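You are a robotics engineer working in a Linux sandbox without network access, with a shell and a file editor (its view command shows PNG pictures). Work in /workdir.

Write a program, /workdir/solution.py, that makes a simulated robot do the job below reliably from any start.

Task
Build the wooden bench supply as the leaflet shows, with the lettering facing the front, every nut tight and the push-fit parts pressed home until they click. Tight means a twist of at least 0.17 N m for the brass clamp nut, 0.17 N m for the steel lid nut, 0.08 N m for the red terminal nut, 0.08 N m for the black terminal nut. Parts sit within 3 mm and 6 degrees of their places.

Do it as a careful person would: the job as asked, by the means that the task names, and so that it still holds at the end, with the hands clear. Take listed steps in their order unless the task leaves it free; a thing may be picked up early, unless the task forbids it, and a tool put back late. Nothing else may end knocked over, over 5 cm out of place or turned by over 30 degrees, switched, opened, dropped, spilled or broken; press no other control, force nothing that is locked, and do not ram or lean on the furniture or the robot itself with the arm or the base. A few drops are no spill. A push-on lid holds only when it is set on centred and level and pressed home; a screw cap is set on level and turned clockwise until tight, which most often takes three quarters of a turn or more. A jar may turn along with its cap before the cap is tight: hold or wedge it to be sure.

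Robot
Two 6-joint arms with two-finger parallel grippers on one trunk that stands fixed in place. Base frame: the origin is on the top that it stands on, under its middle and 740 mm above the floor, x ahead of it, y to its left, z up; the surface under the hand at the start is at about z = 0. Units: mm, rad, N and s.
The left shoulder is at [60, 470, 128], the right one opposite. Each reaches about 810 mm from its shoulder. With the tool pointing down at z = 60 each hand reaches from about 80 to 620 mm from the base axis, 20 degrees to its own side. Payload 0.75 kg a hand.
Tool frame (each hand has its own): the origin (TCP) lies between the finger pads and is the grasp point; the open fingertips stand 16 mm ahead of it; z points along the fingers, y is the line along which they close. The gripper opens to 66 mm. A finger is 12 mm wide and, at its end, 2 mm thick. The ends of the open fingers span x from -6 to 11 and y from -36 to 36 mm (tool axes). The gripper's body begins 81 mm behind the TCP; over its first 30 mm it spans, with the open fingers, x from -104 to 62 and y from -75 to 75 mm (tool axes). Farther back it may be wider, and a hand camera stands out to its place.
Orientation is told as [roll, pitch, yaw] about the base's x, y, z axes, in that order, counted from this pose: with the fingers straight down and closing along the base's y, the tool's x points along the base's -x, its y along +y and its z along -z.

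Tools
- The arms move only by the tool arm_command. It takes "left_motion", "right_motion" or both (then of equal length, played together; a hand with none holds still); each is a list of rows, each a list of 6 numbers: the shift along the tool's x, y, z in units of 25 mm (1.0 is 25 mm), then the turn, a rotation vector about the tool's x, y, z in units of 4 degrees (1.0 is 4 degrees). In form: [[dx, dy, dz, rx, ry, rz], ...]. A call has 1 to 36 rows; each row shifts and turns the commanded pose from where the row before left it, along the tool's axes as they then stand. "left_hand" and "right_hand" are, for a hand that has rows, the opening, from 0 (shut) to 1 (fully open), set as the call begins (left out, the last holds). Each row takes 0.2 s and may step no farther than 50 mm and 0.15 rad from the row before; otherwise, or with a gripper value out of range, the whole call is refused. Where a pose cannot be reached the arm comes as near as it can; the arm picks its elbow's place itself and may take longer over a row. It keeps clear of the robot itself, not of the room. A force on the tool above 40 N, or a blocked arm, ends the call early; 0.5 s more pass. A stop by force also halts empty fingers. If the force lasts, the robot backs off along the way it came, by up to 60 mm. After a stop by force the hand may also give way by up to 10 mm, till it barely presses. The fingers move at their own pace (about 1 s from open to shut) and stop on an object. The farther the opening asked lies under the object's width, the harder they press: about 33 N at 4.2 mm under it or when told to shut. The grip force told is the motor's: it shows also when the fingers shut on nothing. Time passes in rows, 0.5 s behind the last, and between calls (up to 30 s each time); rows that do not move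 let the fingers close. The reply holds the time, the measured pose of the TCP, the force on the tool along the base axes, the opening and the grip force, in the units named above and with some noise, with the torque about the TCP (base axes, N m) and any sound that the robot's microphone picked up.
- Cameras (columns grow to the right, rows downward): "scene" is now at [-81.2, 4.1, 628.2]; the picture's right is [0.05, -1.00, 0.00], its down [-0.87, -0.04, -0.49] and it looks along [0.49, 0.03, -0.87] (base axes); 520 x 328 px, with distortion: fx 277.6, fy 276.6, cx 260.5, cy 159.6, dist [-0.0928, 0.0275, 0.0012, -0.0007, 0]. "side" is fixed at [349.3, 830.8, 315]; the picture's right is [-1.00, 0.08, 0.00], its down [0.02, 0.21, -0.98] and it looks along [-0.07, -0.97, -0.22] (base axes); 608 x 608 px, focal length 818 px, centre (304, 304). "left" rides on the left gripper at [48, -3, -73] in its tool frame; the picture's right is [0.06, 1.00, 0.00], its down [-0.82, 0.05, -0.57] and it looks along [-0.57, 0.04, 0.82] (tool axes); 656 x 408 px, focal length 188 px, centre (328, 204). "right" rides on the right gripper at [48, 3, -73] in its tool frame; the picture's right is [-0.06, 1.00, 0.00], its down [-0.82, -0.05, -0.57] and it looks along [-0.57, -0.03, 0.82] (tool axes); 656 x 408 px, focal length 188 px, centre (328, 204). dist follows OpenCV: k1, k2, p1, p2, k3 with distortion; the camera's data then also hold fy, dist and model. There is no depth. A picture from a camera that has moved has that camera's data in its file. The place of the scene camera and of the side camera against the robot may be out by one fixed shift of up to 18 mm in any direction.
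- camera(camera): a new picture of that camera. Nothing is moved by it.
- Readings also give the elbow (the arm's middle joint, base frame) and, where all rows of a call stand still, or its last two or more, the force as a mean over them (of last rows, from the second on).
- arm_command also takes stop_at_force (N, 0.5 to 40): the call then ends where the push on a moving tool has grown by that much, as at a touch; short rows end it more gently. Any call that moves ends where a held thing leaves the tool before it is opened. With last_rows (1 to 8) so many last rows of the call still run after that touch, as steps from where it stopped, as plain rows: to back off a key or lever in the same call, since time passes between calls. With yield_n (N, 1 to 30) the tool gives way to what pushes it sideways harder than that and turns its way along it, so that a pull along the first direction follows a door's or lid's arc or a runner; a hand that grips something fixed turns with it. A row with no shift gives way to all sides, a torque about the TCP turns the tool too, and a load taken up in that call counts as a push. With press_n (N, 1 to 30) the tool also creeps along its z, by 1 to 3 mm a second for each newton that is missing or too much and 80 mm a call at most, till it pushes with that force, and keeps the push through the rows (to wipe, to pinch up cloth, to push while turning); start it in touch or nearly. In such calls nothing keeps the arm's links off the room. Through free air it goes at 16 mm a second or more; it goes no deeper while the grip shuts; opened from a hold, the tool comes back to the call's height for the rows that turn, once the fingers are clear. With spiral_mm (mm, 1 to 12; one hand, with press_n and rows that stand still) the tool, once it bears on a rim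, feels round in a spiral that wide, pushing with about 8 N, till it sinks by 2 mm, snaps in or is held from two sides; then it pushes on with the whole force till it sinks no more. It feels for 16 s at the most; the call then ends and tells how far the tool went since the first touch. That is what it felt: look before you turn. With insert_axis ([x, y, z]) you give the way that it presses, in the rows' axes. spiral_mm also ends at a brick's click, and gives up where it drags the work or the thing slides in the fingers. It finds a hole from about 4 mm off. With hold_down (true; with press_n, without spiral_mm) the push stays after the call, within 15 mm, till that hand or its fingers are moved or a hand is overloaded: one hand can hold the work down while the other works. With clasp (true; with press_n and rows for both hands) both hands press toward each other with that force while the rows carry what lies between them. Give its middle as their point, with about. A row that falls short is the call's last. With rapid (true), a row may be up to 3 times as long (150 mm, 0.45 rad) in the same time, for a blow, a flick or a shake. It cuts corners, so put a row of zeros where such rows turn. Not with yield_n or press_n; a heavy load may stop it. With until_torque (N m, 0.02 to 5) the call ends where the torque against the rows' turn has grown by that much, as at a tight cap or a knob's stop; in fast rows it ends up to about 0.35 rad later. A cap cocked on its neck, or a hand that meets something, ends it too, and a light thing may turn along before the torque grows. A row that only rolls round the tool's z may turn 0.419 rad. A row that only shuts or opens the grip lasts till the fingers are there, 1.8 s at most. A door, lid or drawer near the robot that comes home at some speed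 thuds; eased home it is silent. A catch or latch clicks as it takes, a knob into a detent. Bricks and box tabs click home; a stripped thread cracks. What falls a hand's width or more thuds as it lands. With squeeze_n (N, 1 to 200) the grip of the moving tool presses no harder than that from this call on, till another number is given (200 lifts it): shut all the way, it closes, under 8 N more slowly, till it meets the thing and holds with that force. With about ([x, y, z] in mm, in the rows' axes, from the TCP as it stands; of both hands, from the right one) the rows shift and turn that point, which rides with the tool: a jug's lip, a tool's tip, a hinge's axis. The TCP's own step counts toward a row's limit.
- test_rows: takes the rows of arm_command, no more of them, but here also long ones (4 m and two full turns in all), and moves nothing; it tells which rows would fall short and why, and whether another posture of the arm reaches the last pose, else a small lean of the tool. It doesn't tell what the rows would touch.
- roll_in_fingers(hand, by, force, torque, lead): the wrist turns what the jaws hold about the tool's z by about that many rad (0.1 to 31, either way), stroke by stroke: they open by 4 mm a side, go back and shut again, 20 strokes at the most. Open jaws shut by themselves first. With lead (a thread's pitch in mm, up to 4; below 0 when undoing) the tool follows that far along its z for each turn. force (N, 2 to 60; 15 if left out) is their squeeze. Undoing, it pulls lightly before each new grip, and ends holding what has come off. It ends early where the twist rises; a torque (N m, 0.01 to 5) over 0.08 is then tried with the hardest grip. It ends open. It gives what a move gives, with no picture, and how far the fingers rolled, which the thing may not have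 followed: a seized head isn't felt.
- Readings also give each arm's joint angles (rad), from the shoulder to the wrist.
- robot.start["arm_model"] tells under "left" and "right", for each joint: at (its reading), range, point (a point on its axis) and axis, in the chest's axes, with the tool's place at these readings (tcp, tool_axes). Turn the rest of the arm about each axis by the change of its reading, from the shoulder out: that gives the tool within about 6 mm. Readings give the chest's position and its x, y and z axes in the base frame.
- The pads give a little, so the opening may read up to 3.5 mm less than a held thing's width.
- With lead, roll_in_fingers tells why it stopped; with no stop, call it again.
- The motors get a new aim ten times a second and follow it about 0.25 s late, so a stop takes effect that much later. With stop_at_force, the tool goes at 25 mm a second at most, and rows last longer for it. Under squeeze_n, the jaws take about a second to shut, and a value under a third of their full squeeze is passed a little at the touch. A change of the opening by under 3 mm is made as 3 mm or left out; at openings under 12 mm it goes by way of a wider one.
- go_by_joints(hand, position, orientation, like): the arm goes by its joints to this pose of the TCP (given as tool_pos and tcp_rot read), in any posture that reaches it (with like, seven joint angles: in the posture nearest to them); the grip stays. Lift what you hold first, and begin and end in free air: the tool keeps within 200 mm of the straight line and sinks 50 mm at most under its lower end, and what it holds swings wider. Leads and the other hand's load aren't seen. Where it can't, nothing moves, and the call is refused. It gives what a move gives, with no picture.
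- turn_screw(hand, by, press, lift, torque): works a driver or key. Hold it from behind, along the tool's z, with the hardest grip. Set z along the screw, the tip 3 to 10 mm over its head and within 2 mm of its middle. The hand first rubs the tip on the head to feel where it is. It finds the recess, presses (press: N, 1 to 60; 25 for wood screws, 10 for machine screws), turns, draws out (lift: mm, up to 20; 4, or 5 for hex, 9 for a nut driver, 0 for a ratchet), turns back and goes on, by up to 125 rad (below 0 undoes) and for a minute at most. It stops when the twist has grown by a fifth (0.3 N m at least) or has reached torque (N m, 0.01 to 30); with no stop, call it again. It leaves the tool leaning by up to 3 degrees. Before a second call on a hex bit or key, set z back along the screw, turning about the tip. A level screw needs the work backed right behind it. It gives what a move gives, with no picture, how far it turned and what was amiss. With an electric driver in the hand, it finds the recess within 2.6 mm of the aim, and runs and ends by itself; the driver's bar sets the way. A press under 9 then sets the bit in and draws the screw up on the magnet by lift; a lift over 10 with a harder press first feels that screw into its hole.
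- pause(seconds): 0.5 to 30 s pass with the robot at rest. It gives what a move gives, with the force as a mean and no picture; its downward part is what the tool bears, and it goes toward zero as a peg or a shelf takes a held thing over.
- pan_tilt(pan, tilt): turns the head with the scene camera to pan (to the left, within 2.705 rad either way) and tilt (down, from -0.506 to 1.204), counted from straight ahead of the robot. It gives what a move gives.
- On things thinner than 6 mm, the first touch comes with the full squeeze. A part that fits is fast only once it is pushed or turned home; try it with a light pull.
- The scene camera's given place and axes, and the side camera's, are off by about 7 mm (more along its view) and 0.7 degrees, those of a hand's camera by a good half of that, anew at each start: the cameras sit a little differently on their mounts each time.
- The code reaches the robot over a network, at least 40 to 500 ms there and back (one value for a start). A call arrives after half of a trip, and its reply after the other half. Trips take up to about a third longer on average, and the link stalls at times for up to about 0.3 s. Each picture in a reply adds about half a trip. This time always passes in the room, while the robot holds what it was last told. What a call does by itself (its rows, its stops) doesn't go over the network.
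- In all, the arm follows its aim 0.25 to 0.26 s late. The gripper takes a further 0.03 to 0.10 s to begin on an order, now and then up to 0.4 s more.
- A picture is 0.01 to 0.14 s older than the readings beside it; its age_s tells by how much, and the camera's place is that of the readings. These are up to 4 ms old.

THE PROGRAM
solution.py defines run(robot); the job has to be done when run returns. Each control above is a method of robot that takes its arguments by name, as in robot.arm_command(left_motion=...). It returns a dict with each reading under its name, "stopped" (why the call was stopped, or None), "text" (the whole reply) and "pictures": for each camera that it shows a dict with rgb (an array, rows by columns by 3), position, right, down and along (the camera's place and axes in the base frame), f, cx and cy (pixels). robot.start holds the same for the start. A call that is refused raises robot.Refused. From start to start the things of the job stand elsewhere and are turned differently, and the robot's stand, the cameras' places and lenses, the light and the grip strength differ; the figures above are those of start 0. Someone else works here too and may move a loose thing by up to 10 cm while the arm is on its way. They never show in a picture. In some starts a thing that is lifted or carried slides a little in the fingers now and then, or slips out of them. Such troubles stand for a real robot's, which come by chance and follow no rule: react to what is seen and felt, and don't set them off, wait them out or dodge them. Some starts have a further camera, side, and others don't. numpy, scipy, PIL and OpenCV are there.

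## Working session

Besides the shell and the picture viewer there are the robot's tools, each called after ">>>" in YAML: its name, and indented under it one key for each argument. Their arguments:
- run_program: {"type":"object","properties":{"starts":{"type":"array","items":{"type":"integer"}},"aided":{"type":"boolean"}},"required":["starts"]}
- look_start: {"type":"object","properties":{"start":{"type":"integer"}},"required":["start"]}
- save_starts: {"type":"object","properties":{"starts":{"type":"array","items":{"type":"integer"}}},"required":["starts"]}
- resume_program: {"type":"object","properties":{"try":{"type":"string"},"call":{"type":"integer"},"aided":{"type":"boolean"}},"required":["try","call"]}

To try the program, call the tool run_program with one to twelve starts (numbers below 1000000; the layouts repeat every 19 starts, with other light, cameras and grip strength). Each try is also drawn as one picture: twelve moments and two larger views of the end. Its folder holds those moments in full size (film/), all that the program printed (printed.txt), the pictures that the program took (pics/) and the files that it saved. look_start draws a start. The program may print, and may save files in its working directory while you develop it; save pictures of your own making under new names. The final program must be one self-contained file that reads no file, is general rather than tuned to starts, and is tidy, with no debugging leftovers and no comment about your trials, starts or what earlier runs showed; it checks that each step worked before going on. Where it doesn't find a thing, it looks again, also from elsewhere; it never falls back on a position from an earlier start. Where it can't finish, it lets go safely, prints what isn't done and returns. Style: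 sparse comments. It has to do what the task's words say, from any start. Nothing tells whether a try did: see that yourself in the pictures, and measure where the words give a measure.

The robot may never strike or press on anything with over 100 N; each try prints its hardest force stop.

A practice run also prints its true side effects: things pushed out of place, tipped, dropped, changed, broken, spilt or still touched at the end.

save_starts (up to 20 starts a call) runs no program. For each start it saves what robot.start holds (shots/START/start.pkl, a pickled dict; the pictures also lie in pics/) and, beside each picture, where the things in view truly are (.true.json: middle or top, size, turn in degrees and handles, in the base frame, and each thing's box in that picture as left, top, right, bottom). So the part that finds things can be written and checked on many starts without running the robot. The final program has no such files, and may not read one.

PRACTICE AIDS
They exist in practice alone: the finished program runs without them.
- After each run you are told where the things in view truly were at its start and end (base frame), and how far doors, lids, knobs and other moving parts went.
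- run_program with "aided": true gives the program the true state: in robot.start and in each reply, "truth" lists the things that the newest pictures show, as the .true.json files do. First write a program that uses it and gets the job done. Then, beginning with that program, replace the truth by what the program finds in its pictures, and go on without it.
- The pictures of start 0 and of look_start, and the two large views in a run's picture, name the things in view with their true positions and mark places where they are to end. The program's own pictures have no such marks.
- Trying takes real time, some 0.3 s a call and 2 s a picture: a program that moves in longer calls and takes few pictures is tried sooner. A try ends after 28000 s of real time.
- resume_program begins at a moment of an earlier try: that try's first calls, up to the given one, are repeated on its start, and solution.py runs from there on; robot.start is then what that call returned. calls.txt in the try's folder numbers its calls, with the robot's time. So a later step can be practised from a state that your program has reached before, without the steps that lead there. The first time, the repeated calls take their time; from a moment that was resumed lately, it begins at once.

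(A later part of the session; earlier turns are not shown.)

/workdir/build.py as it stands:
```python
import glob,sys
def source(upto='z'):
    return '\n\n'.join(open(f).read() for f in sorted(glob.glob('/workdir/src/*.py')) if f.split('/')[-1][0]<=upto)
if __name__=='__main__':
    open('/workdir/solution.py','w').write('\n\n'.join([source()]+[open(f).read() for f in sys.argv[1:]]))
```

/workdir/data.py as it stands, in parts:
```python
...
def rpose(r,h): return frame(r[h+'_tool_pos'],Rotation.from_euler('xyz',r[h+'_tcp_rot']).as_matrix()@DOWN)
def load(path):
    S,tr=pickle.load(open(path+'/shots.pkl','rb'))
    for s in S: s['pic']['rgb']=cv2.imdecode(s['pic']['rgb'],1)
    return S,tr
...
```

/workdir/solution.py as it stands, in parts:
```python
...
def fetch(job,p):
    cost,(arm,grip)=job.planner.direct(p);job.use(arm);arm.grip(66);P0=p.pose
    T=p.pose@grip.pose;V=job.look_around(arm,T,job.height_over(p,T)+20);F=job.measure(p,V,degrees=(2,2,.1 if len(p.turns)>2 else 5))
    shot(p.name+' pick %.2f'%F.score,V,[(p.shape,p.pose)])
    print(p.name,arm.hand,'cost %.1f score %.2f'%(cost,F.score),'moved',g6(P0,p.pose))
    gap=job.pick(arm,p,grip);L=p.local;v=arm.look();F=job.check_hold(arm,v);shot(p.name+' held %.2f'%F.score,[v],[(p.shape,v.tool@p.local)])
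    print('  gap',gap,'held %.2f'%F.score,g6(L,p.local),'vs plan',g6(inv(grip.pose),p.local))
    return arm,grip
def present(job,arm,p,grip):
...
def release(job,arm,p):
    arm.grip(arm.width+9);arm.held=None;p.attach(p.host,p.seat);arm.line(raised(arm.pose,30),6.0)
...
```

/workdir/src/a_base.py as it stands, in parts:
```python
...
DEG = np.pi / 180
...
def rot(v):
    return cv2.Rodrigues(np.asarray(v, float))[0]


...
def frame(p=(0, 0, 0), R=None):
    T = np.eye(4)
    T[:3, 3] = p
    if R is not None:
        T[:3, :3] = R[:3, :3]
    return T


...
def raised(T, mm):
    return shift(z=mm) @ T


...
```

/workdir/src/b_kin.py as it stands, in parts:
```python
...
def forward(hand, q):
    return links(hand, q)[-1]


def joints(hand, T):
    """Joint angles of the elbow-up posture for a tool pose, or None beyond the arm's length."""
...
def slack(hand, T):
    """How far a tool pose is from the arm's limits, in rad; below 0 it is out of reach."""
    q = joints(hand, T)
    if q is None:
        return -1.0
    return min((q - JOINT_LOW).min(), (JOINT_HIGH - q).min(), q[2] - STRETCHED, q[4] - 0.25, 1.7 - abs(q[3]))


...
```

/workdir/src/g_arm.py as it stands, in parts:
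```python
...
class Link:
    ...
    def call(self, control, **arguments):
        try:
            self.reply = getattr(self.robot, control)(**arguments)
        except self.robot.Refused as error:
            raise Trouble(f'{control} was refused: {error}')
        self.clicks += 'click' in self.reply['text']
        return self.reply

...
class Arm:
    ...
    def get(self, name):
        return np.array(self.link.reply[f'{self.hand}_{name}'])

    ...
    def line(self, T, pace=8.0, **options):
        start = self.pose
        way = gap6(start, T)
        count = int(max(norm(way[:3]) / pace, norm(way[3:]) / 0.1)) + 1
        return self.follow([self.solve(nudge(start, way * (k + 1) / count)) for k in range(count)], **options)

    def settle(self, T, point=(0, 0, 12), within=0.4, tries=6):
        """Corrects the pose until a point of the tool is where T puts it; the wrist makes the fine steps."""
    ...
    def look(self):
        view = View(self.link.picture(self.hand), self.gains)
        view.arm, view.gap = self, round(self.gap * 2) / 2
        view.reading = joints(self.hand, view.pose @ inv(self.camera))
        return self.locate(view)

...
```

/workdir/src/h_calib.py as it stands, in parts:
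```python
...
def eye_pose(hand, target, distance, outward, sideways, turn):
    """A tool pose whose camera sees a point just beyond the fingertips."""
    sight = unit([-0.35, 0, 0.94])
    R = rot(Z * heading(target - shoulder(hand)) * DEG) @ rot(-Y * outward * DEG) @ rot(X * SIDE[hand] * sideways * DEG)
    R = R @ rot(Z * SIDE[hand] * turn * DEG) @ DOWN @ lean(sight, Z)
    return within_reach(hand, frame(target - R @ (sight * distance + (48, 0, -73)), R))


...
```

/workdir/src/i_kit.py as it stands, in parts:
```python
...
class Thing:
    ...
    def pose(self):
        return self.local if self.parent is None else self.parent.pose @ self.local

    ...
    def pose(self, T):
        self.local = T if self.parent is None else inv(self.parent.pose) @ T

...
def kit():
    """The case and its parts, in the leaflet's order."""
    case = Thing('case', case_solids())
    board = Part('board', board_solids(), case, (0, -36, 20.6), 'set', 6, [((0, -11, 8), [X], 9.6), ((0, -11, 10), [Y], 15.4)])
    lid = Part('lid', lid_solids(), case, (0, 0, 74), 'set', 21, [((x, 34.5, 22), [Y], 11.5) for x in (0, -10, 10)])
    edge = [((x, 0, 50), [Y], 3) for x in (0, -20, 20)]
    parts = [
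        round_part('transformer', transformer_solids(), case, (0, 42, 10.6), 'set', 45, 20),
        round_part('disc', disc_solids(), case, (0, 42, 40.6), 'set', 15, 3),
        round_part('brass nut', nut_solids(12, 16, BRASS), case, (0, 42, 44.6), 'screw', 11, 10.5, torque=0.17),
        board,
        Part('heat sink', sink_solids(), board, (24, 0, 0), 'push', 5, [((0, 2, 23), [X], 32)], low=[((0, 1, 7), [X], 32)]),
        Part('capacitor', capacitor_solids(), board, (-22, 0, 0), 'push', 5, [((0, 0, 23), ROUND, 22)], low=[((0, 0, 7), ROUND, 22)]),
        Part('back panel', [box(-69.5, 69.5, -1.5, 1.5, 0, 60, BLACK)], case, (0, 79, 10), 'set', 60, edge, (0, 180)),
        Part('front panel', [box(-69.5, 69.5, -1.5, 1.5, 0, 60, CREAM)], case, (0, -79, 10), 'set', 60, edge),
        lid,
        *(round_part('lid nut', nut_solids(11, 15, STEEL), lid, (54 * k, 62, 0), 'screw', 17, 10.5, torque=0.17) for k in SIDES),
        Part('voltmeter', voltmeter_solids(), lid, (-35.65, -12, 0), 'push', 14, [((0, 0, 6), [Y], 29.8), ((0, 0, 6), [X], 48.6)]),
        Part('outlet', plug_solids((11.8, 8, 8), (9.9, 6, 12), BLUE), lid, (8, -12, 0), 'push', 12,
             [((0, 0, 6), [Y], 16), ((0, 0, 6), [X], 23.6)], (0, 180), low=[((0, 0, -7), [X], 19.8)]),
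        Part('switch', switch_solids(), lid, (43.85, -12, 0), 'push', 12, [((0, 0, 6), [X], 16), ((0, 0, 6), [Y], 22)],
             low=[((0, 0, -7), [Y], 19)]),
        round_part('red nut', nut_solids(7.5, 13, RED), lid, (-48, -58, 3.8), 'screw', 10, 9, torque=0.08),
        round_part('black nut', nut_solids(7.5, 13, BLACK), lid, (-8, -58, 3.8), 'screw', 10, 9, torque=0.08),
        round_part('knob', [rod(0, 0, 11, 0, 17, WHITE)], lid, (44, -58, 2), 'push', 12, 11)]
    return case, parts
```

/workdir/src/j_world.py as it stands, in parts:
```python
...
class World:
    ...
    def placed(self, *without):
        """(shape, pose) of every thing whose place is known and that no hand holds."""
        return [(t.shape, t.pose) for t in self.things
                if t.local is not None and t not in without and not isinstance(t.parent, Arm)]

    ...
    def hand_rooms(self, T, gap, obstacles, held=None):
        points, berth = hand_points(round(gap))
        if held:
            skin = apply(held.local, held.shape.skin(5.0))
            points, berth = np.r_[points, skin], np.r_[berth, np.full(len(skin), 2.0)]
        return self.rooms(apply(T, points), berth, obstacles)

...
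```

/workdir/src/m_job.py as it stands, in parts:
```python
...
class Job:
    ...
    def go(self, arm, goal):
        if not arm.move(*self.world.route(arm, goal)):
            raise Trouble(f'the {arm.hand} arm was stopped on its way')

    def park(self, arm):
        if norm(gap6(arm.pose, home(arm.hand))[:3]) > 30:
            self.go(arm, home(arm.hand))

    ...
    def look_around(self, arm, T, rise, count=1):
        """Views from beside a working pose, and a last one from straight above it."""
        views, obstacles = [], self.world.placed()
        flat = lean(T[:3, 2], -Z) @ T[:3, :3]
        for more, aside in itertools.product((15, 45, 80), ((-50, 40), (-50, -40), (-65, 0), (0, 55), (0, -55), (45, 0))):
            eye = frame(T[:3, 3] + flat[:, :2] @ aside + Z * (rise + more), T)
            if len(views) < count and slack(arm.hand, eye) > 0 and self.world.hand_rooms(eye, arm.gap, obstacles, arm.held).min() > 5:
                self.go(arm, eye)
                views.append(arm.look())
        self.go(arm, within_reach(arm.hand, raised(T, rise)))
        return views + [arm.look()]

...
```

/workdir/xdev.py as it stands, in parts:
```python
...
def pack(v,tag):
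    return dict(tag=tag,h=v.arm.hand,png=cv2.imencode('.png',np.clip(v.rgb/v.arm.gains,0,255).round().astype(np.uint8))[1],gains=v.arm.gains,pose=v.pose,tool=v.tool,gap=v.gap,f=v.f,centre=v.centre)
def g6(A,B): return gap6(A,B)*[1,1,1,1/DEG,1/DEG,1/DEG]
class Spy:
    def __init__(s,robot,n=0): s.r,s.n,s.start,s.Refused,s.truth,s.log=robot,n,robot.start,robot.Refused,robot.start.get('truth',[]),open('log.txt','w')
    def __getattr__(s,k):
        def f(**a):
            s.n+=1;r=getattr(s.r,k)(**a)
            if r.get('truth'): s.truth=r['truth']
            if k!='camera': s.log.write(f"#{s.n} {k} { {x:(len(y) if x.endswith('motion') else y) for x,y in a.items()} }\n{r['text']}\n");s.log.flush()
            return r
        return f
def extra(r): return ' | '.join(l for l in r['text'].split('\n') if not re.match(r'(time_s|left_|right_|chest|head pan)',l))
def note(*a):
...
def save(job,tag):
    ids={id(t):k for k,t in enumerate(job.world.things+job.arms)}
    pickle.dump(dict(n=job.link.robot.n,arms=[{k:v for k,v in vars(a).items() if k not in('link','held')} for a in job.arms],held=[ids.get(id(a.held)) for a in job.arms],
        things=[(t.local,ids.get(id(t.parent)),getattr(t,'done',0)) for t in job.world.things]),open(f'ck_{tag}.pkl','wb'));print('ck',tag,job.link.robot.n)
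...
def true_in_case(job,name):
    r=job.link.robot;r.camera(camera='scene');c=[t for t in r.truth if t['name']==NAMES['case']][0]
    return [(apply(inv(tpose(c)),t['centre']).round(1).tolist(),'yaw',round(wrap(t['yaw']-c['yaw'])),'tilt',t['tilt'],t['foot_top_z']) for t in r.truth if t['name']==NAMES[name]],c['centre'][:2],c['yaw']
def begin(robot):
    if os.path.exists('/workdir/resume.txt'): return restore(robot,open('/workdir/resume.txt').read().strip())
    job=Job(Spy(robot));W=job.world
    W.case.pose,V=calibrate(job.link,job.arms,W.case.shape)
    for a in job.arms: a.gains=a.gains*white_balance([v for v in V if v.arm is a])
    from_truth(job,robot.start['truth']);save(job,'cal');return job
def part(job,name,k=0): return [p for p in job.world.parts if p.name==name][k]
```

>>> run_program:
  starts: [7,13]
  aided: true

```text
start 7: the program ran to its end; ended at 324 s after 157 calls; force stops 0; side effects: ws toroid is still touched; picture: runs/015_start7/film.png
truly, at the start (base frame, mm): plywood supply case middle [301.0, -66.0, 46.0], turned -89.0 degrees; ring transformer middle [153.0, 69.0, 15.0], turned -88.0 degrees; steel clamp disc middle [245.0, 185.0, 18.0], turned -87.0 degrees; green regulator board middle [130.0, 174.0, 8.0], turned -130.0 degrees; cream front panel middle [456.0, 170.0, 36.0], turned -87.0 degrees; black back panel middle [501.0, 173.0, 36.0], turned -87.0 degrees; plywood supply lid middle [396.0, -333.0, 17.0], turned -88.0 degrees; brass clamp nut middle [238.0, 64.0, 8.0], turned 22.0 degrees; blue smoothing capacitor middle [191.0, 267.0, 11.0], turned -45.0 degrees; finned heat sink middle [259.0, 234.0, 9.0], turned 3.0 degrees; steel lid nut middle [384.0, 40.0, 8.0], turned 89.0 degrees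; steel lid nut middle [375.0, -204.0, 8.0], turned -78.0 degrees; black panel voltmeter middle [227.0, -265.0, 12.0], turned 16.0 degrees; red rocker switch middle [305.0, -218.0, 8.0], turned -47.0 degrees; blue charging outlet middle [115.0, -353.0, 8.0], turned 114.0 degrees; white voltage knob middle [54.0, -68.0, 9.0], turned -142.0 degrees
truly, at the end (base frame, mm): plywood supply case middle [290.0, -80.0, 46.0], turned -93.0 degrees; ring transformer middle [331.0, -82.0, 28.0], turned -103.0 degrees; steel clamp disc middle [331.0, -83.0, 45.0], turned 160.0 degrees; green regulator board middle [130.0, 174.0, 8.0], turned -130.0 degrees; cream front panel middle [456.0, 170.0, 36.0], turned -87.0 degrees; black back panel middle [501.0, 173.0, 36.0], turned -87.0 degrees; plywood supply lid middle [396.0, -333.0, 17.0], turned -88.0 degrees; brass clamp nut middle [331.0, -82.0, 61.0], turned 122.0 degrees; blue smoothing capacitor middle [191.0, 267.0, 11.0], turned -45.0 degrees; finned heat sink middle [259.0, 234.0, 9.0], turned 3.0 degrees; steel lid nut middle [384.0, 40.0, 8.0], turned 89.0 degrees; steel lid nut middle [375.0, -204.0, 8.0], turned -78.0 degrees; black panel voltmeter middle [227.0, -265.0, 12.0], turned 16.0 degrees; red rocker switch middle [305.0, -218.0, 8.0], turned -47.0 degrees; blue charging outlet middle [115.0, -353.0, 8.0], turned 114.0 degrees; white voltage knob middle [54.0, -68.0, 9.0], turned -142.0 degrees
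1.7  0.4 -2.1 -0.5 -0.1  0. ] ->0.26 6
  down 42.0 [-0.1 -0.1  1.6] [-2.1 -3.9 -2.3] right joints allow a turn about the tool's z of: [2.967, -2.967]
  down 21.0 [1.5 0.9 1.1] [ 2.4  2.9 -2.2] right joints allow a turn about the tool's z of: [2.967, -2.967]
  down 0.0 [1.2 2.6 4.7] [ 0.7  1.4 -0.8] right joints allow a turn about the tool's z of: [2.967, -2.967]
  true ([([0.7, 42.0, 28.0], 'yaw', -14, 'tilt', 0, [13.0, 43.0])], [301.0, -66.0], -89.0)
ck transformer 91
disc left cost 2.6 score 0.46 moved [-2.4  1.9 -1.5  0.4 -0.3 -0. ]
  gap 41.2 held 0.59 [-0.3 -0.2  0.4 -0.  -0.   0.1] vs plan [-1.1 -0.2 -1.2 -0.  -0.1  0.1]
  host 0.34 [ 0.1  0.6 -0.2 -0.1  0.1  0. ] held 0.70 [ 0.  -0.1 -0.1  0.6 -0.1 -0.2]
  settle [-3.1 -3.1  3.8 -0.2 -0.1  0.2] ->0.31 4
  down 12.0 [-0.8  0.9 -1.5] [ 2.5 -4.9  0.9] left joints allow a turn about the tool's z of: [3.142, -2.793]
  down 7.25 [-0.4  0.7  2.8] [-4.5  7.6 -0.3] left joints allow a turn about the tool's z of: [3.142, -2.793]
  down 2.5 [ 0.4 -0.1  4.1] [ 0.1 -1.7  2.1] left joints allow a turn about the tool's z of: [3.142, -2.793]
  true ([([0.7, 42.0, 45.0], 'yaw', -11, 'tilt', 0, [43.0, 47.0])], [301.0, -66.0], -89.0)
ck disc 124
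brass nut right cost 0.1 score 0.39 moved [-1.1  0.7 -2.7 -1.1  1.8 -0. ]
  gap 22.6 held 0.35 [-2.4 -0.1  1.5  0.2 -4.   0. ] vs plan [-2.9 -0.1  1.2  0.2 -3.9  0. ]
  host 0.47 [ 0.2  0.   0.4  0.1 -0.1  0.1] held 0.51 [-0.5 -0.1  0.8 -0.1  0.5 -0.1]
  settle [ 1.3 -0.4  2.3 -0.2 -0.1 -0.4] ->0.37 3
ck nut 148
  press [2.2 2.7 8.7] [3.  4.4 1. ] right joints allow a turn about the tool's z of: [2.967, -2.967]
  roll [   6.7    4.4  -11.6   -5.8   -6.4 -175. ] 316.3 fingers rolled: 4.59 | strokes: 3 | stopped: the grip shut on nothing ([([-0.3, 42.0, 61.0], 'yaw', -145, 'tilt', 0, [53.0, 69.0])], [301.0, -66.0], -89.0)
  roll [   9.6    1.5  -11.3   -5.4   -7.1 -175.3] 318.7 fingers rolled: 0.0 | strokes: 0 | stopped: the jaws are shut, and hold nothing ([([-0.2, 42.0, 61.0], 'yaw', -145, 'tilt', 0, [53.0, 69.0])], [290.0, -80.0], -93.0)
  roll [   9.4    1.4  -11.3   -5.4   -7.1 -175.3] 321.0 fingers rolled: 0.0 | strokes: 0 | stopped: the jaws are shut, and hold nothing ([([-0.1, 41.0, 61.0], 'yaw', -145, 'tilt', 0, [53.0, 69.0])], [290.0, -80.0], -93.0)
  roll [   9.4    1.4  -11.3   -5.6   -7.  -175.3] 323.3 fingers rolled: 0.0 | strokes: 0 | stopped: the jaws are shut, and hold nothing ([([-0.1, 41.0, 61.0], 'yaw', -145, 'tilt', 0, [53.0, 69.0])], [290.0, -80.0], -93.0)

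start 13: the program crashed; ended at 154 s after 90 calls; force stops 0; side effects: none; picture: runs/015_start13/film.png
truly, at the start (base frame, mm): plywood supply case middle [249.0, -5.0, 46.0], turned -95.0 degrees; ring transformer middle [48.0, 103.0, 15.0], turned -171.0 degrees; steel clamp disc middle [223.0, 221.0, 18.0], turned -90.0 degrees; green regulator board middle [247.0, 243.0, 25.0], turned -1.0 degrees; cream front panel middle [433.0, 193.0, 36.0], turned -90.0 degrees; black back panel middle [478.0, 193.0, 36.0], turned -90.0 degrees; plywood supply lid middle [348.0, -276.0, 17.0], turned -64.0 degrees; brass clamp nut middle [370.0, 12.0, 8.0], turned -91.0 degrees; blue smoothing capacitor middle [121.0, 219.0, 11.0], turned 61.0 degrees; finned heat sink middle [389.0, 298.0, 9.0], turned 49.0 degrees; steel lid nut middle [394.0, 55.0, 8.0], turned 14.0 degrees; steel lid nut middle [406.0, -30.0, 8.0], turned 156.0 degrees; black panel voltmeter middle [87.0, -241.0, 12.0], turned 76.0 degrees; red rocker switch middle [475.0, -90.0, 8.0], turned -77.0 degrees; blue charging outlet middle [117.0, -38.0, 8.0], turned 82.0 degrees; white voltage knob middle [114.0, -142.0, 9.0], turned -36.0 degrees
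truly, at the end (base frame, mm): plywood supply case middle [249.0, -5.0, 46.0], turned -95.0 degrees; ring transformer middle [290.0, -9.0, 28.0], turned -156.0 degrees; steel clamp disc middle [223.0, 221.0, 18.0], turned -90.0 degrees; green regulator board middle [247.0, 243.0, 25.0], turned -1.0 degrees; cream front panel middle [433.0, 193.0, 36.0], turned -90.0 degrees; black back panel middle [478.0, 193.0, 36.0], turned -90.0 degrees; plywood supply lid middle [348.0, -276.0, 17.0], turned -64.0 degrees; brass clamp nut middle [370.0, 12.0, 8.0], turned -91.0 degrees; blue smoothing capacitor middle [121.0, 219.0, 11.0], turned 61.0 degrees; finned heat sink middle [389.0, 298.0, 9.0], turned 49.0 degrees; steel lid nut middle [394.0, 55.0, 8.0], turned 14.0 degrees; steel lid nut middle [406.0, -30.0, 8.0], turned 156.0 degrees; black panel voltmeter middle [87.0, -241.0, 12.0], turned 76.0 degrees; red rocker switch middle [475.0, -90.0, 8.0], turned -77.0 degrees; blue charging outlet middle [117.0, -38.0, 8.0], turned 82.0 degrees; white voltage knob middle [114.0, -142.0, 9.0], turned -36.0 degrees
ck cal 56
transformer left cost 0.9 score 0.42 moved [-3.4 -1.5 -6.6 -4.1 -0.4  0. ]
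  gap 56.6 held 0.33 [-0.7  0.1  0.7 -0.1 -0.8 -0.2] vs plan [-3.8  0.1  0.  -0.1 -1.3 -0.2]
  host 0.55 [-0.1 -0.  -0.1  0.1 -0.1  0. ] held 0.31 [ 0.7 -0.   0.1 -0.1  1.5 -0.3]
  settle [-2.  -0.9  4.1 -0.1 -0.2 -0.1] ->0.81 6
  down 42.0 [-0.6 -0.2  2.5] [-2.1  4.9 -2.2] left joints allow a turn about the tool's z of: [2.967, -2.967]
  down 21.0 [ 1.6 -2.   5.7] [ 0.  -0.7 -0.2] left joints allow a turn about the tool's z of: [2.967, -2.967]
  down 0.0 [ 1.2 -2.5  5.4] [ 1.9 -1.5 -0.7] left joints allow a turn about the tool's z of: [2.967, -2.967]
  true ([([0.4, 41.2, 28.0], 'yaw', -61, 'tilt', 0, [13.0, 43.0])], [249.0, -5.0], -95.0)
ck transformer 90
Traceback (most recent call last):
  File "solution.py", line 1310, in run
    p=part(job,n);arm,grip=fetch(job,p);T=present(job,arm,p,grip)
                           ~~~~~^^^^^^^
  File "solution.py", line 1287, in fetch
    cost,(arm,grip)=job.planner.direct(p);job.use(arm);arm.grip(66);P0=p.pose
         ^^^^^^^^^^
TypeError: cannot unpack non-iterable NoneType object
```

```bash
cd /workdir && cat > show.py <<'E'
import sys,glob,cv2,numpy as np
# show.py run pattern... : overlays of a run side by side
run=sorted(glob.glob('/workdir/runs/*'+sys.argv[1]))[-1];size=260
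fs=sorted({f for p in sys.argv[2:] or [''] for f in glob.glob(f'{run}/o/*{p}*')})
t=[]
for f in fs:
    im=cv2.imread(f);h=im.shape[0];t+=[cv2.resize(im[:,k:k+h],(size,size),interpolation=cv2.INTER_AREA) for k in range(0,im.shape[1],h)]
n=min(6,len(t));t+=[t[0]*0]*(-len(t)%n)
cv2.imwrite('/workdir/v/a.png',np.vstack([np.hstack(t[k:k+n]) for k in range(0,len(t),n)]));print(len(fs))
E
python3 show.py 015_start7; head -8 runs/015_start7/printed.txt; grep -A22 -m1 'press_n' runs/015_start7/log.txt; grep -A22 -m1 'roll_in' runs/015_start7/log.txt
```

```text
12
ck cal 56
transformer right cost 0.9 score 0.38 moved [ 0.   2.5 -7.  -1.8  2.3 -0. ]
  gap 56.8 held 0.35 [-0.6  0.   1.2  0.7  0.8 -0.4] vs plan [-1.9  0.  -0.2  0.7  0.5 -0.4]
  host 0.51 [-0.2 -0.4  0.  -0.  -0.1 -0. ] held 0.35 [-0.4  0.4 -0.4 -1.4 -0.9 -0.1]
  settle [ 1.7  0.4 -2.1 -0.5 -0.1  0. ] ->0.26 6
  down 42.0 [-0.1 -0.1  1.6] [-2.1 -3.9 -2.3] right joints allow a turn about the tool's z of: [2.967, -2.967]
  down 21.0 [1.5 0.9 1.1] [ 2.4  2.9 -2.2] right joints allow a turn about the tool's z of: [2.967, -2.967]
  down 0.0 [1.2 2.6 4.7] [ 0.7  1.4 -0.8] right joints allow a turn about the tool's z of: [2.967, -2.967]
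#149 arm_command {'right_motion': 6, 'press_n': 4}
time_s: 251.0
left_tool_pos: [197.7, 389.5, 230.7]
left_tcp_rot: [-0.009, -0.046, -0.651]
left_ft_force: [0.4, 0.1, -0.2]
left_mean force: [1.06, 0.06, 0.35]
left_wrist_torque: [0.01, 0.02, -0.01]
left_finger_gap: 52.2
left_grip_force: 0.0
left_joint angles: [0.51, -0.698, 0.0, 2.155, 0.014, 1.642, -0.14]
left_elbow: [-68.9, 542.0, 396.2]
right_tool_pos: [345.3, -63.8, 78.4]
right_tcp_rot: [-0.021, 0.031, 1.012]
right_ft_force: [3.0, 4.4, 1.0]
right_mean force: [2.19, 3.12, -0.51]
right_wrist_torque: [-0.08, 0.03, 0.07]
right_finger_gap: 22.3
right_grip_force: 32.5
right_joint angles: [0.969, 0.565, 0.0, 1.246, -0.024, 1.361, -0.04]
right_elbow: [179.9, -296.2, 348.9]
right joints allow a turn about the tool's z of: [2.967, -2.967]
chest position: [-0.1, -0.0, 128.0]
chest axes: [[1.0, 0.0, 0.0], [0.0, 1.0, 0.0], [0.0, 0.0, 1.0]]
#150 roll_in_fingers {'hand': 'right', 'by': 12, 'force': 15, 'torque': 0.22, 'lead': 1.5}
time_s: 316.3
left_tool_pos: [197.2, 389.6, 230.8]
left_tcp_rot: [-0.008, -0.047, -0.651]
left_ft_force: [0.0, 0.0, 0.9]
left_mean force: [0.18, 0.16, 0.03]
left_wrist_torque: [0.01, 0.02, -0.02]
left_finger_gap: 52.2
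left_grip_force: 0.2
left_joint angles: [0.511, -0.7, 0.0, 2.155, 0.014, 1.642, -0.138]
left_elbow: [-68.9, 542.0, 396.2]
right_tool_pos: [349.7, -62.1, 58.1]
right_tcp_rot: [-0.007, -0.04, -2.042]
right_ft_force: [4.0, 4.7, 2.5]
right_mean force: [3.72, 4.85, 2.87]
right_wrist_torque: [-0.01, 0.04, 0.06]
right_finger_gap: 46.4
right_grip_force: 14.8
right_joint angles: [0.953, 0.607, 0.0, 1.244, 0.0, 1.33, 2.995]
right_elbow: [187.1, -290.9, 340.9]
chest position: [-0.1, -0.0, 128.0]
chest axes: [[1.0, 0.0, 0.0], [0.0, 1.0, 0.0], [0.0, 0.0, 1.0]]
head pan, tilt: [0.0, 1.0]
```

View /workdir/v/a.png

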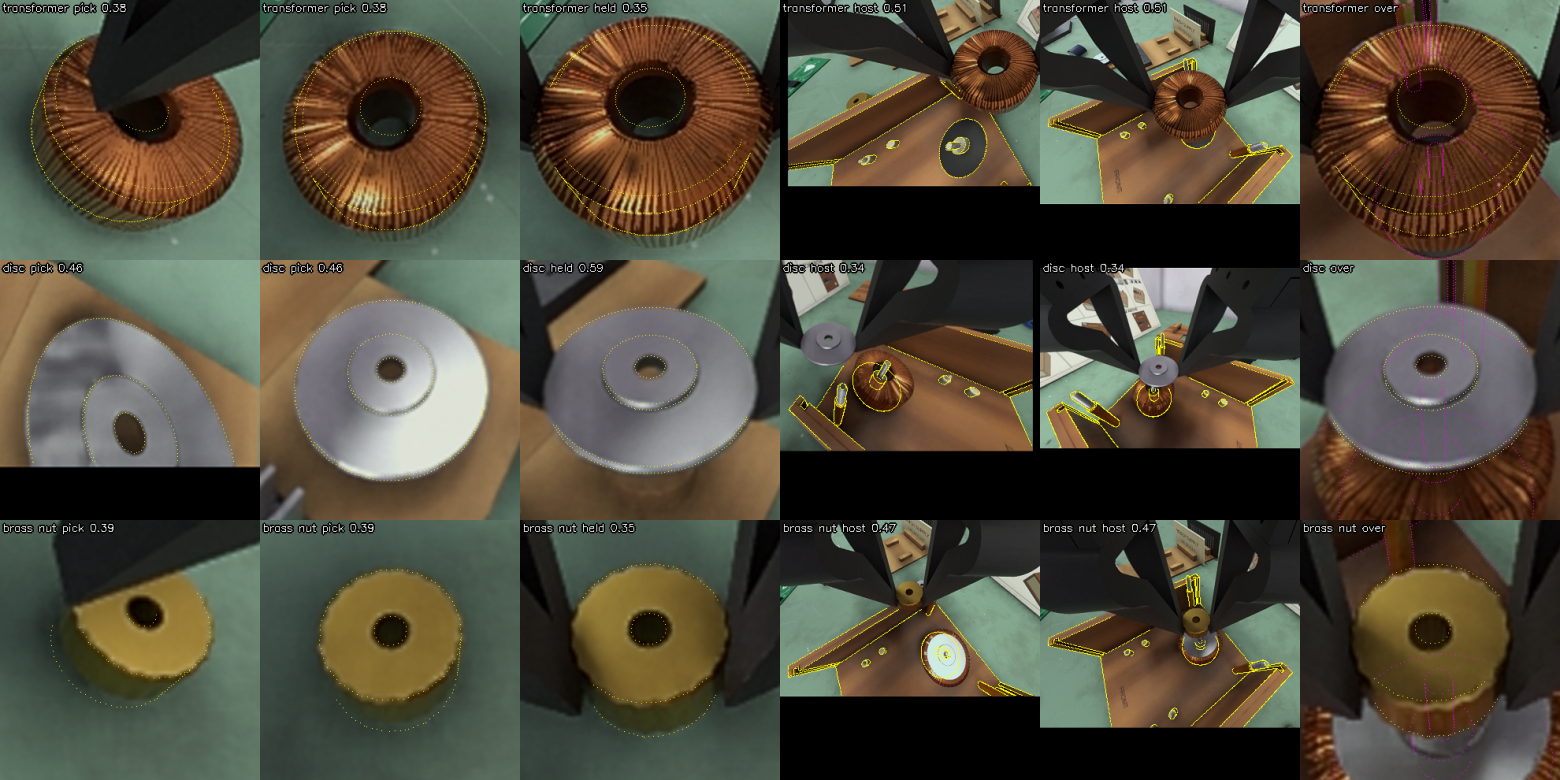

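```bash
cd /workdir && python3 - <<'E'
p='xdev.py';s=open(p).read()
s=s.replace("""            if r.get('truth')""","""            if k!='camera': pickle.dump((s.n,k,a,{x:y for x,y in r.items() if x not in('pictures','truth','text')}),s.rec);s.rec.flush()
            if r.get('truth')""").replace("open('log.txt','w')\n","open('log.txt','w');s.rec=open('rec.pkl','wb')\n").replace("(time_s|left_|right_|chest|head pan)","(time_s|left[_ ]|right[_ ]|chest|head pan)")
open(p,'w').write(s)
p='src/i_kit.py';s=open(p).read()
s=s.replace("(0, 42, 10.6), 'set', 45","(0, 42, 13), 'set', 42").replace("(0, 42, 40.6), 'set', 15","(0, 42, 43), 'set', 14").replace("(0, 42, 44.6), 'screw', 11","(0, 42, 47), 'screw', 10")
open(p,'w').write(s)
p='src/m_job.py';s=open(p).read()
s=s.replace("((-50, 40), (-50, -40), (-65, 0), (0, 55), (0, -55), (45, 0))","((-40, 45), (-40, -45), (-55, 0), (-25, 70), (-25, -70), (55, 0))")
open(p,'w').write(s)
s=open('e4.py').read();a=s.index('def run')
open('xskill.py','w').write(s[:a])
E
cat > e4.py <<'E'
def run(robot):
    job=begin(robot);l,r=job.arms;S=[]
    def side(a,tag,c,places):
        for d,o,sd,t in places:
            T=eye_pose(a.hand,np.array(c,float),d,o,sd,t)
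            if slack(a.hand,T)>0 and job.world.hand_rooms(T,66,job.world.placed()).min()>3: job.go(a,T);S.append(pack(a.look(),tag))
            else: print('skip',tag,o,sd)
    for n in('transformer','disc'):
        p=part(job,n);arm,grip=fetch(job,p);T=present(job,arm,p,grip)
        if n=='transformer':
            for z in [*range(50,90,5),*range(80,44,-5)]: arm.line(raised(T,z),5.1,free=False)
            arm.settle(raised(T,45))
        for z in np.linspace(p.entry-3,2.5 if n=='disc' else 0,3):
            ok=arm.line(raised(T,z),3.0,free=False);print('  down',z,g6(raised(T,z),arm.pose)[:3],arm.get('ft_force'),extra(job.link.reply))
        release(job,arm,p);save(job,n)
    p=part(job,'brass nut');arm,grip=fetch(job,p);T=present(job,arm,p,grip)
    o=job.arms[1-job.arms.index(arm)];side(o,'side',p.pose[:3,3],[(170,50,0,0),(170,65,-20,0),(200,60,20,0)]);job.park(o);pickle.dump(S,open('views.pkl','wb'))
    save(job,'nut')
    for z in(9,7,5,3,1):
        arm.line(raised(T,z),3.0,free=False);print('  down',z,g6(raised(T,z),arm.pose)[:3],arm.get('ft_force'),extra(job.link.reply))
    for k in range(4):
        job.link.call('arm_command',**{arm.hand+'_motion':[[0,0,0,0,0,3]]*3+[[0]*6]*2});print('  roll',g6(T,arm.pose),arm.get('wrist_torque')*100,extra(job.link.reply),true_in_case(job,'brass nut'))
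E
echo /workdir/runs/015_start7/ck_cal.pkl > resume.txt; python3 build.py xdev.py xskill.py e4.py
```

```text
(no output)
```

>>> resume_program:
  try: "015_start7"
  call: 56
  aided: true

```text
start 7: the program crashed; ended at 286 s after 125 calls; force stops 0; side effects: ws ring nut is still touched; picture: runs/016_start7/film.png
truly, at the start (base frame, mm): plywood supply case middle [301.0, -66.0, 46.0], turned -89.0 degrees; ring transformer middle [153.0, 69.0, 15.0], turned -88.0 degrees; steel clamp disc middle [245.0, 185.0, 18.0], turned -87.0 degrees; green regulator board middle [130.0, 174.0, 8.0], turned -130.0 degrees; cream front panel middle [456.0, 170.0, 36.0], turned -87.0 degrees; black back panel middle [501.0, 173.0, 36.0], turned -87.0 degrees; plywood supply lid middle [396.0, -333.0, 17.0], turned -88.0 degrees; brass clamp nut middle [238.0, 64.0, 8.0], turned 22.0 degrees; blue smoothing capacitor middle [191.0, 267.0, 11.0], turned -45.0 degrees; finned heat sink middle [259.0, 234.0, 9.0], turned 3.0 degrees; steel lid nut middle [384.0, 40.0, 8.0], turned 89.0 degrees; steel lid nut middle [375.0, -204.0, 8.0], turned -78.0 degrees; black panel voltmeter middle [227.0, -265.0, 12.0], turned 16.0 degrees; red rocker switch middle [305.0, -218.0, 8.0], turned -47.0 degrees; blue charging outlet middle [115.0, -353.0, 8.0], turned 114.0 degrees; white voltage knob middle [54.0, -68.0, 9.0], turned -142.0 degrees
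truly, at the end (base frame, mm): plywood supply case middle [300.0, -64.0, 46.0], turned -91.0 degrees; ring transformer middle [342.0, -64.0, 28.0], turned -103.0 degrees; steel clamp disc middle [362.0, -97.0, 31.0], turned -116.0 degrees; green regulator board middle [130.0, 174.0, 8.0], turned -130.0 degrees; cream front panel middle [456.0, 170.0, 36.0], turned -87.0 degrees; black back panel middle [501.0, 173.0, 36.0], turned -87.0 degrees; plywood supply lid middle [396.0, -333.0, 17.0], turned -88.0 degrees; brass clamp nut middle [340.0, -67.0, 75.0], turned 15.0 degrees; blue smoothing capacitor middle [191.0, 267.0, 11.0], turned -45.0 degrees; finned heat sink middle [259.0, 234.0, 9.0], turned 3.0 degrees; steel lid nut middle [384.0, 40.0, 8.0], turned 89.0 degrees; steel lid nut middle [375.0, -204.0, 8.0], turned -78.0 degrees; black panel voltmeter middle [227.0, -265.0, 12.0], turned 16.0 degrees; red rocker switch middle [305.0, -218.0, 8.0], turned -47.0 degrees; blue charging outlet middle [115.0, -353.0, 8.0], turned 114.0 degrees; white voltage knob middle [54.0, -68.0, 9.0], turned -142.0 degrees
2  3.1] 
ck disc 148
brass nut right cost 0.1 score 0.41 moved [-0.4  2.4 -5.   1.3 -0.3 -0. ]
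  gap 22.6 held 0.46 [-2.2 -0.1  0.5 -0.1 -1.2 -0. ] vs plan [-1.5 -0.1  0.1 -0.1 -1.1 -0. ]
  host 0.43 [-1.1  2.   0.2 -0.1 -0.1 -2. ] held 0.44 [ 0.2 -0.  -0.   0.1  0.5  0. ]
  settle [-0.2 -0.4 -1.1 -0.1  0.1 -0.5] ->0.55 5
Traceback (most recent call last):
  File "solution.py", line 683, in call
    self.reply = getattr(self.robot, control)(**arguments)
                 ~~~~~~~~~~~~~~~~~~~~~~~~~~~~^^^^^^^^^^^^^
  File "solution.py", line 1232, in f
    s.n+=1;r=getattr(s.r,k)(**a)
             ~~~~~~~~~~~~~~^^^^^
Refused: row 1 steps farther than a row can; nothing moved

During handling of the above exception, another exception occurred:

Traceback (most recent call last):
  File "solution.py", line 1326, in run
    o=job.arms[1-job.arms.index(arm)];side(o,'side',p.pose[:3,3],[(170,50,0,0),(170,65,-20,0),(200,60,20,0)]);job.park(o);pickle.dump(S,open('views.pkl','wb'))
                                      ~~~~^^^^^^^^^^^^^^^^^^^^^^^^^^^^^^^^^^^^^^^^^^^^^^^^^^^^^^^^^^^^^^^^^^^
  File "solution.py", line 1315, in side
    if slack(a.hand,T)>0 and job.world.hand_rooms(T,66,job.world.placed()).min()>3: job.go(a,T);S.append(pack(a.look(),tag))
                                                                                    ~~~~~~^^^^^
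  File "solution.py", line 1161, in go
    if not arm.move(*self.world.route(arm, goal)):
           ~~~~~~~~^^^^^^^^^^^^^^^^^^^^^^^^^^^^^^
  File "solution.py", line 773, in move
    return self.follow(self.joint_path(poses, pace), **options)
           ~~~~~~~~~~~^^^^^^^^^^^^^^^^^^^^^^^^^^^^^^^^^^^^^^^^^
  File "solution.py", line 751, in follow
    done = self.play(aims + aims[-1:], **options)
  File "solution.py", line 736, in play
    reply = self.link.call('arm_command', **{f'{self.hand}_motion': np.array(rows).tolist()}, **options)
  File "solution.py", line 685, in call
    raise Trouble(f'{control} was refused: {error}')
<run_path>.Trouble: arm_command was refused: row 1 steps farther than a row can; nothing moved
```

```bash
cd /workdir && head -16 runs/016_start7/printed.txt; cat > rec.py <<'E'
from data import *
def records(run):
    f=open(sorted(glob.glob('/workdir/runs/*'+run))[-1]+'/rec.pkl','rb');R=[]
    while 1:
        try: R.append(pickle.load(f))
        except EOFError: return R
def track(run,h,first=None):
    "commanded joints (offset unknown but fixed) and readings per call"
    ck=pickle.load(open(first,'rb'));C=forward(h,ck['arms'][h=='right']['aim']);out=[]
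    for n,k,a,r in records(run):
        if k=='arm_command' and h+'_motion' in a:
            for row in a[h+'_motion']: C=C@frame(np.array(row[:3])*25,rot(np.array(row[3:])*4*DEG))
            out.append((n,joints(h,C),joints(h,rpose(r,h)),len(a[h+'_motion']),r[h+'_finger_gap'],r[h+'_ft_force'],C))
    return out
E
python3 - <<'E'
from rec import *
np.set_printoptions(formatter={'float':lambda x:'%6.1f'%x})
O=track('016_start7','right','runs/015_start7/ck_cal.pkl');last=O[0]
for o in O[:52]:
    print(o[0],'%2d'%o[3],'dcmd',(o[1]-last[1])[:5]*1000,'cmd-read',(o[1]-o[2])*1000,'%.0f'%o[4]);last=o
E
```

```text
transformer right cost 0.9 score 0.41 moved [-1.1  4.4 -8.2  4.7 -1.1 -0. ]
  gap 56.5 held 0.30 [-1.6 -0.2  1.5  0.2 -1.3 -0.2] vs plan [-0.3 -0.2  2.3  0.2 -1.  -0.2]
  host 0.46 [ 0.1 -0.3  0.4  0.1 -0.  -0. ] held 0.29 [-0.3  0.2  0.1  0.  -0.3 -0.3]
  settle [ 1.3  1.1 -0.1  0.  -0.1  0.2] ->1.42 6
  down 39.0 [1.5 2.8 4.5] [ 4.3  6.  -2.8] 
  down 19.5 [1.3 2.7 2.6] [ 0.7  0.8 -1.3] 
  down 0.0 [2.1 3.9 4. ] [ 0.2  1.6 -0.3] 
ck transformer 114
disc left cost 2.6 score 0.45 moved [-2.4  1.8 -1.6  0.1 -0.2 -0. ]
  gap 41.8 held 0.60 [-0.2 -0.2  0.1  0.1 -0.4  0.1] vs plan [ 1.3 -0.2  1.4  0.1  0.1  0.1]
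  host 0.39 [-0.4  0.5 -0.3 -0.   0.1  0. ] held 0.66 [ 0.3 -0.3 -0.5  0.4  0.4 -0.1]
  settle [-1.2 -0.5  4.2 -0.2 -0.4 -0.2] ->0.56 5
  down 11.0 [ 2.  -2.3  4.1] [ 0.1 -1.8  2. ] 
  down 6.75 [ 1.9 -2.7  4.8] [ 2.  -2.2  5.6] 
  down 2.5 [ 1.7 -2.8  9.1] [ 4.4 -9.2  3.1] 
ck disc 148
59  1 dcmd [   0.0    0.0    0.0    0.0    0.0] cmd-read [   0.7   -8.5    1.8   -3.0    3.1   -0.9] 66
60 33 dcmd [ 911.4 1230.8 -845.1  -17.2 -344.4] cmd-read [   2.0   -9.3   10.5   -0.3   -7.1    1.3] 66
62 13 dcmd [ -18.3  217.1 -359.4    5.7  126.1] cmd-read [   3.2   -0.9  -15.1    2.5    6.5   -0.4] 66
64  3 dcmd [  23.7  -73.7  142.3  -11.1 -182.7] cmd-read [   3.6  -37.7    6.6   -1.0   -6.0    8.8] 66
65  1 dcmd [   0.0    0.0    0.0    0.0    0.0] cmd-read [   3.6  -37.2    6.0   -1.0   -5.9    8.9] 66
66  2 dcmd [ -16.3   -4.0   20.1    5.5  -20.3] cmd-read [  -0.5  -34.6    5.3    0.3   -4.3   -3.1] 66
67  2 dcmd [   0.0    0.0    0.0   10.1    5.8] cmd-read [  -0.7  -35.3    3.3    5.9    0.6   -4.0] 66
68  6 dcmd [  13.8   45.6   28.7  -12.8  -53.2] cmd-read [   3.1  -15.6   19.4    0.4  -15.9   -5.6] 66
69  2 dcmd [ -14.8  -27.8   12.3    0.4  -10.8] cmd-read [  -5.9  -38.5   10.6    1.4   -5.4   -5.1] 66
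70  2 dcmd [  -0.0   -0.1  -12.9   -0.0    9.4] cmd-read [  -5.0  -37.0    2.2    0.5   -9.1   -5.6] 66
71  2 dcmd [   0.0   -0.0    0.0    6.2   -8.3] cmd-read [  -3.7  -36.5    1.3   -2.8    1.2   -2.9] 66
72  1 dcmd [   0.0    0.0    0.0    0.0    0.0] cmd-read [  -1.7  -37.2    3.4    0.6   -7.6   -4.2] 56
73  7 dcmd [   0.2  -27.9  -39.8    0.1   73.5] cmd-read [  -1.7  -51.4  -10.7    1.0   -2.8   -2.7] 56
75 19 dcmd [-357.1   -1.1 -206.6   18.3  323.4] cmd-read [   4.8   -0.4  -22.1   -1.7    4.9   -4.4] 56
77 13 dcmd [ -78.8 -166.2  313.4  -17.7 -162.9] cmd-read [   1.9  -44.8    3.1   -0.1   -3.2   -7.6] 56
80  4 dcmd [   0.0   -0.4   32.7   -0.5  -29.0] cmd-read [   1.7  -36.5   -8.8   -0.6   -0.3    0.4] 56
81  2 dcmd [   0.0    0.0    0.0   -1.9   -7.9] cmd-read [   1.3  -36.3   -9.2    1.5   -3.9   -0.8] 56
82  2 dcmd [   0.0    0.0    0.0    4.6   -2.9] cmd-read [   1.4  -36.4   -9.1   -0.3    1.0    0.4] 56
83  2 dcmd [   0.0    0.0    0.0   -8.2    6.5] cmd-read [   1.7  -35.6   -9.9   -8.4    6.4    0.6] 56
84  2 dcmd [   0.0    0.0    0.0   -3.6    1.9] cmd-read [   1.4  -33.9  -11.6    1.5    1.8   -0.1] 56
85  2 dcmd [  -0.8   28.7  -15.8   12.3    8.2] cmd-read [   0.2  -11.3  -24.9    1.0    4.2  -10.2] 56
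86  2 dcmd [  -0.9    1.8   -7.7   -6.1    1.0] cmd-read [  -0.6  -11.3  -28.4   -5.2    6.8    2.3] 56
88  3 dcmd [  -0.8  -27.5  -14.3   -2.1   16.1] cmd-read [  -1.3  -41.0  -10.1   -3.4   -4.3    2.6] 56
89  2 dcmd [   0.0   -3.5   -3.0    4.0   14.5] cmd-read [  -0.8  -41.4  -16.4   -1.1    0.4    3.5] 56
90  3 dcmd [   0.0   -3.1  -19.5   -4.0   14.6] cmd-read [  -1.1  -45.1  -13.4   -0.3   -1.8   -0.2] 56
91  3 dcmd [   0.0   -3.0   -3.8    4.0   14.8] cmd-read [  -1.3  -48.4  -11.3    3.2   -3.5   -7.0] 56
92  3 dcmd [   0.0   -2.6  -20.4    0.0   15.0] cmd-read [  -0.9  -46.8  -17.9   -1.2    1.2    3.1] 56
93  3 dcmd [   0.0   -2.4  -12.8   -4.0   15.1] cmd-read [  -0.6  -36.9  -27.1   -0.6    6.6   -1.0] 56
94  3 dcmd [   0.0   -2.1  -13.2    4.0   15.3] cmd-read [  -1.3  -33.8  -33.8   -1.4    7.2   -9.0] 56
95  3 dcmd [   0.0    0.1  -13.7   -4.0   15.5] cmd-read [  -1.2  -32.9  -27.5   -5.5    4.8    4.4] 56
96  3 dcmd [  -0.1   24.1   21.1   -0.1  -18.1] cmd-read [  -1.4  -18.0    1.9   -1.8   -8.3    1.9] 56
97  3 dcmd [  -0.0  -22.1   13.9    4.1  -15.8] cmd-read [  -0.8  -40.4    3.7    0.0   -4.7    2.3] 56
98  3 dcmd [  -0.0    2.4   12.8   -0.0  -15.1] cmd-read [  -0.6  -37.0   -5.7   -0.1    3.2   -0.8] 56
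99  3 dcmd [  -0.0   26.8   11.6   -0.1  -14.5] cmd-read [  -0.7  -12.8    3.1   -2.1   -6.7   -7.7] 56
100  4 dcmd [  -0.0    2.9   11.9   -3.5  -14.8] cmd-read [  -0.7  -11.3   -6.9   -1.6    3.9    1.3] 56
101  3 dcmd [  -0.0    3.2   11.5    3.5  -14.6] cmd-read [  -0.1  -11.2   -3.8    1.0   -0.4   -8.1] 56
102  3 dcmd [  -0.0    3.4   11.0   -0.0  -14.5] cmd-read [  -0.4  -11.3   -5.6   -4.1    1.3    1.1] 56
103  3 dcmd [  -0.0    3.7   10.6   -4.0  -14.4] cmd-read [  -0.1   -6.5  -16.1   -4.1   12.2  -10.6] 56
104  2 dcmd [  -0.0   -0.0   -0.0   -0.0    3.0] cmd-read [  -0.4   -9.7  -14.9   -2.6    4.3   -9.0] 56
105  2 dcmd [  -0.0    1.3    3.6    4.0   -4.6] cmd-read [  -0.7   -8.3  -12.8   -3.8    4.9    4.3] 56
106  2 dcmd [  -0.0    1.4    2.4   -6.6    5.5] cmd-read [  -0.0  -10.1  -12.6   -3.0    6.0   -0.2] 56
107  2 dcmd [   0.0   -0.0    0.0    8.2    0.0] cmd-read [  -1.1   -9.9  -12.8    0.1    5.9   -0.3] 56
108  2 dcmd [  -0.0    0.0    0.0   -6.5   -3.5] cmd-read [  -0.3  -12.8  -12.3   -3.2    0.9   -0.1] 56
109  2 dcmd [  -0.0  -25.3    1.6    6.3   -2.7] cmd-read [  -0.3  -38.6   -9.6    2.2   -4.4  -14.3] 56
110  3 dcmd [  -0.0    0.0   14.0    1.2  -21.4] cmd-read [  -0.7  -37.9    4.2    0.7   -6.3   -8.8] 56
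111 10 dcmd [   0.1   43.4   34.9   -4.0  -53.3] cmd-read [  -0.8   -9.0   -9.4   -3.4    8.4    2.1] 56
112  9 dcmd [  -0.0   21.4   30.3   -0.1  -51.7] cmd-read [  -2.2   -9.4   -4.0   -0.2    6.6    1.9] 56
113  1 dcmd [   0.0    0.0    0.0    0.0    0.0] cmd-read [  -2.5   -8.6   -6.6    1.1    1.2   -3.7] 64
114  7 dcmd [  -0.0  -59.3  -63.0    0.3   80.2] cmd-read [  -2.7  -36.4   -9.5   -2.4   -3.2   -3.6] 64
115 28 dcmd [-483.4 -1213.5  916.5   15.4  301.3] cmd-read [  -3.1   -6.9   -0.5   -5.2   -3.1   -1.8] 64
150  1 dcmd [   0.0    0.0    0.0    0.0    0.0] cmd-read [  -8.2   -3.9   -9.7   -2.4   -0.5   -7.7] 64
151 31 dcmd [ 782.8 1276.1 -979.4  -22.2 -245.4] cmd-read [  -4.4   -6.6   -8.6    0.0    9.2   -3.4] 64
```

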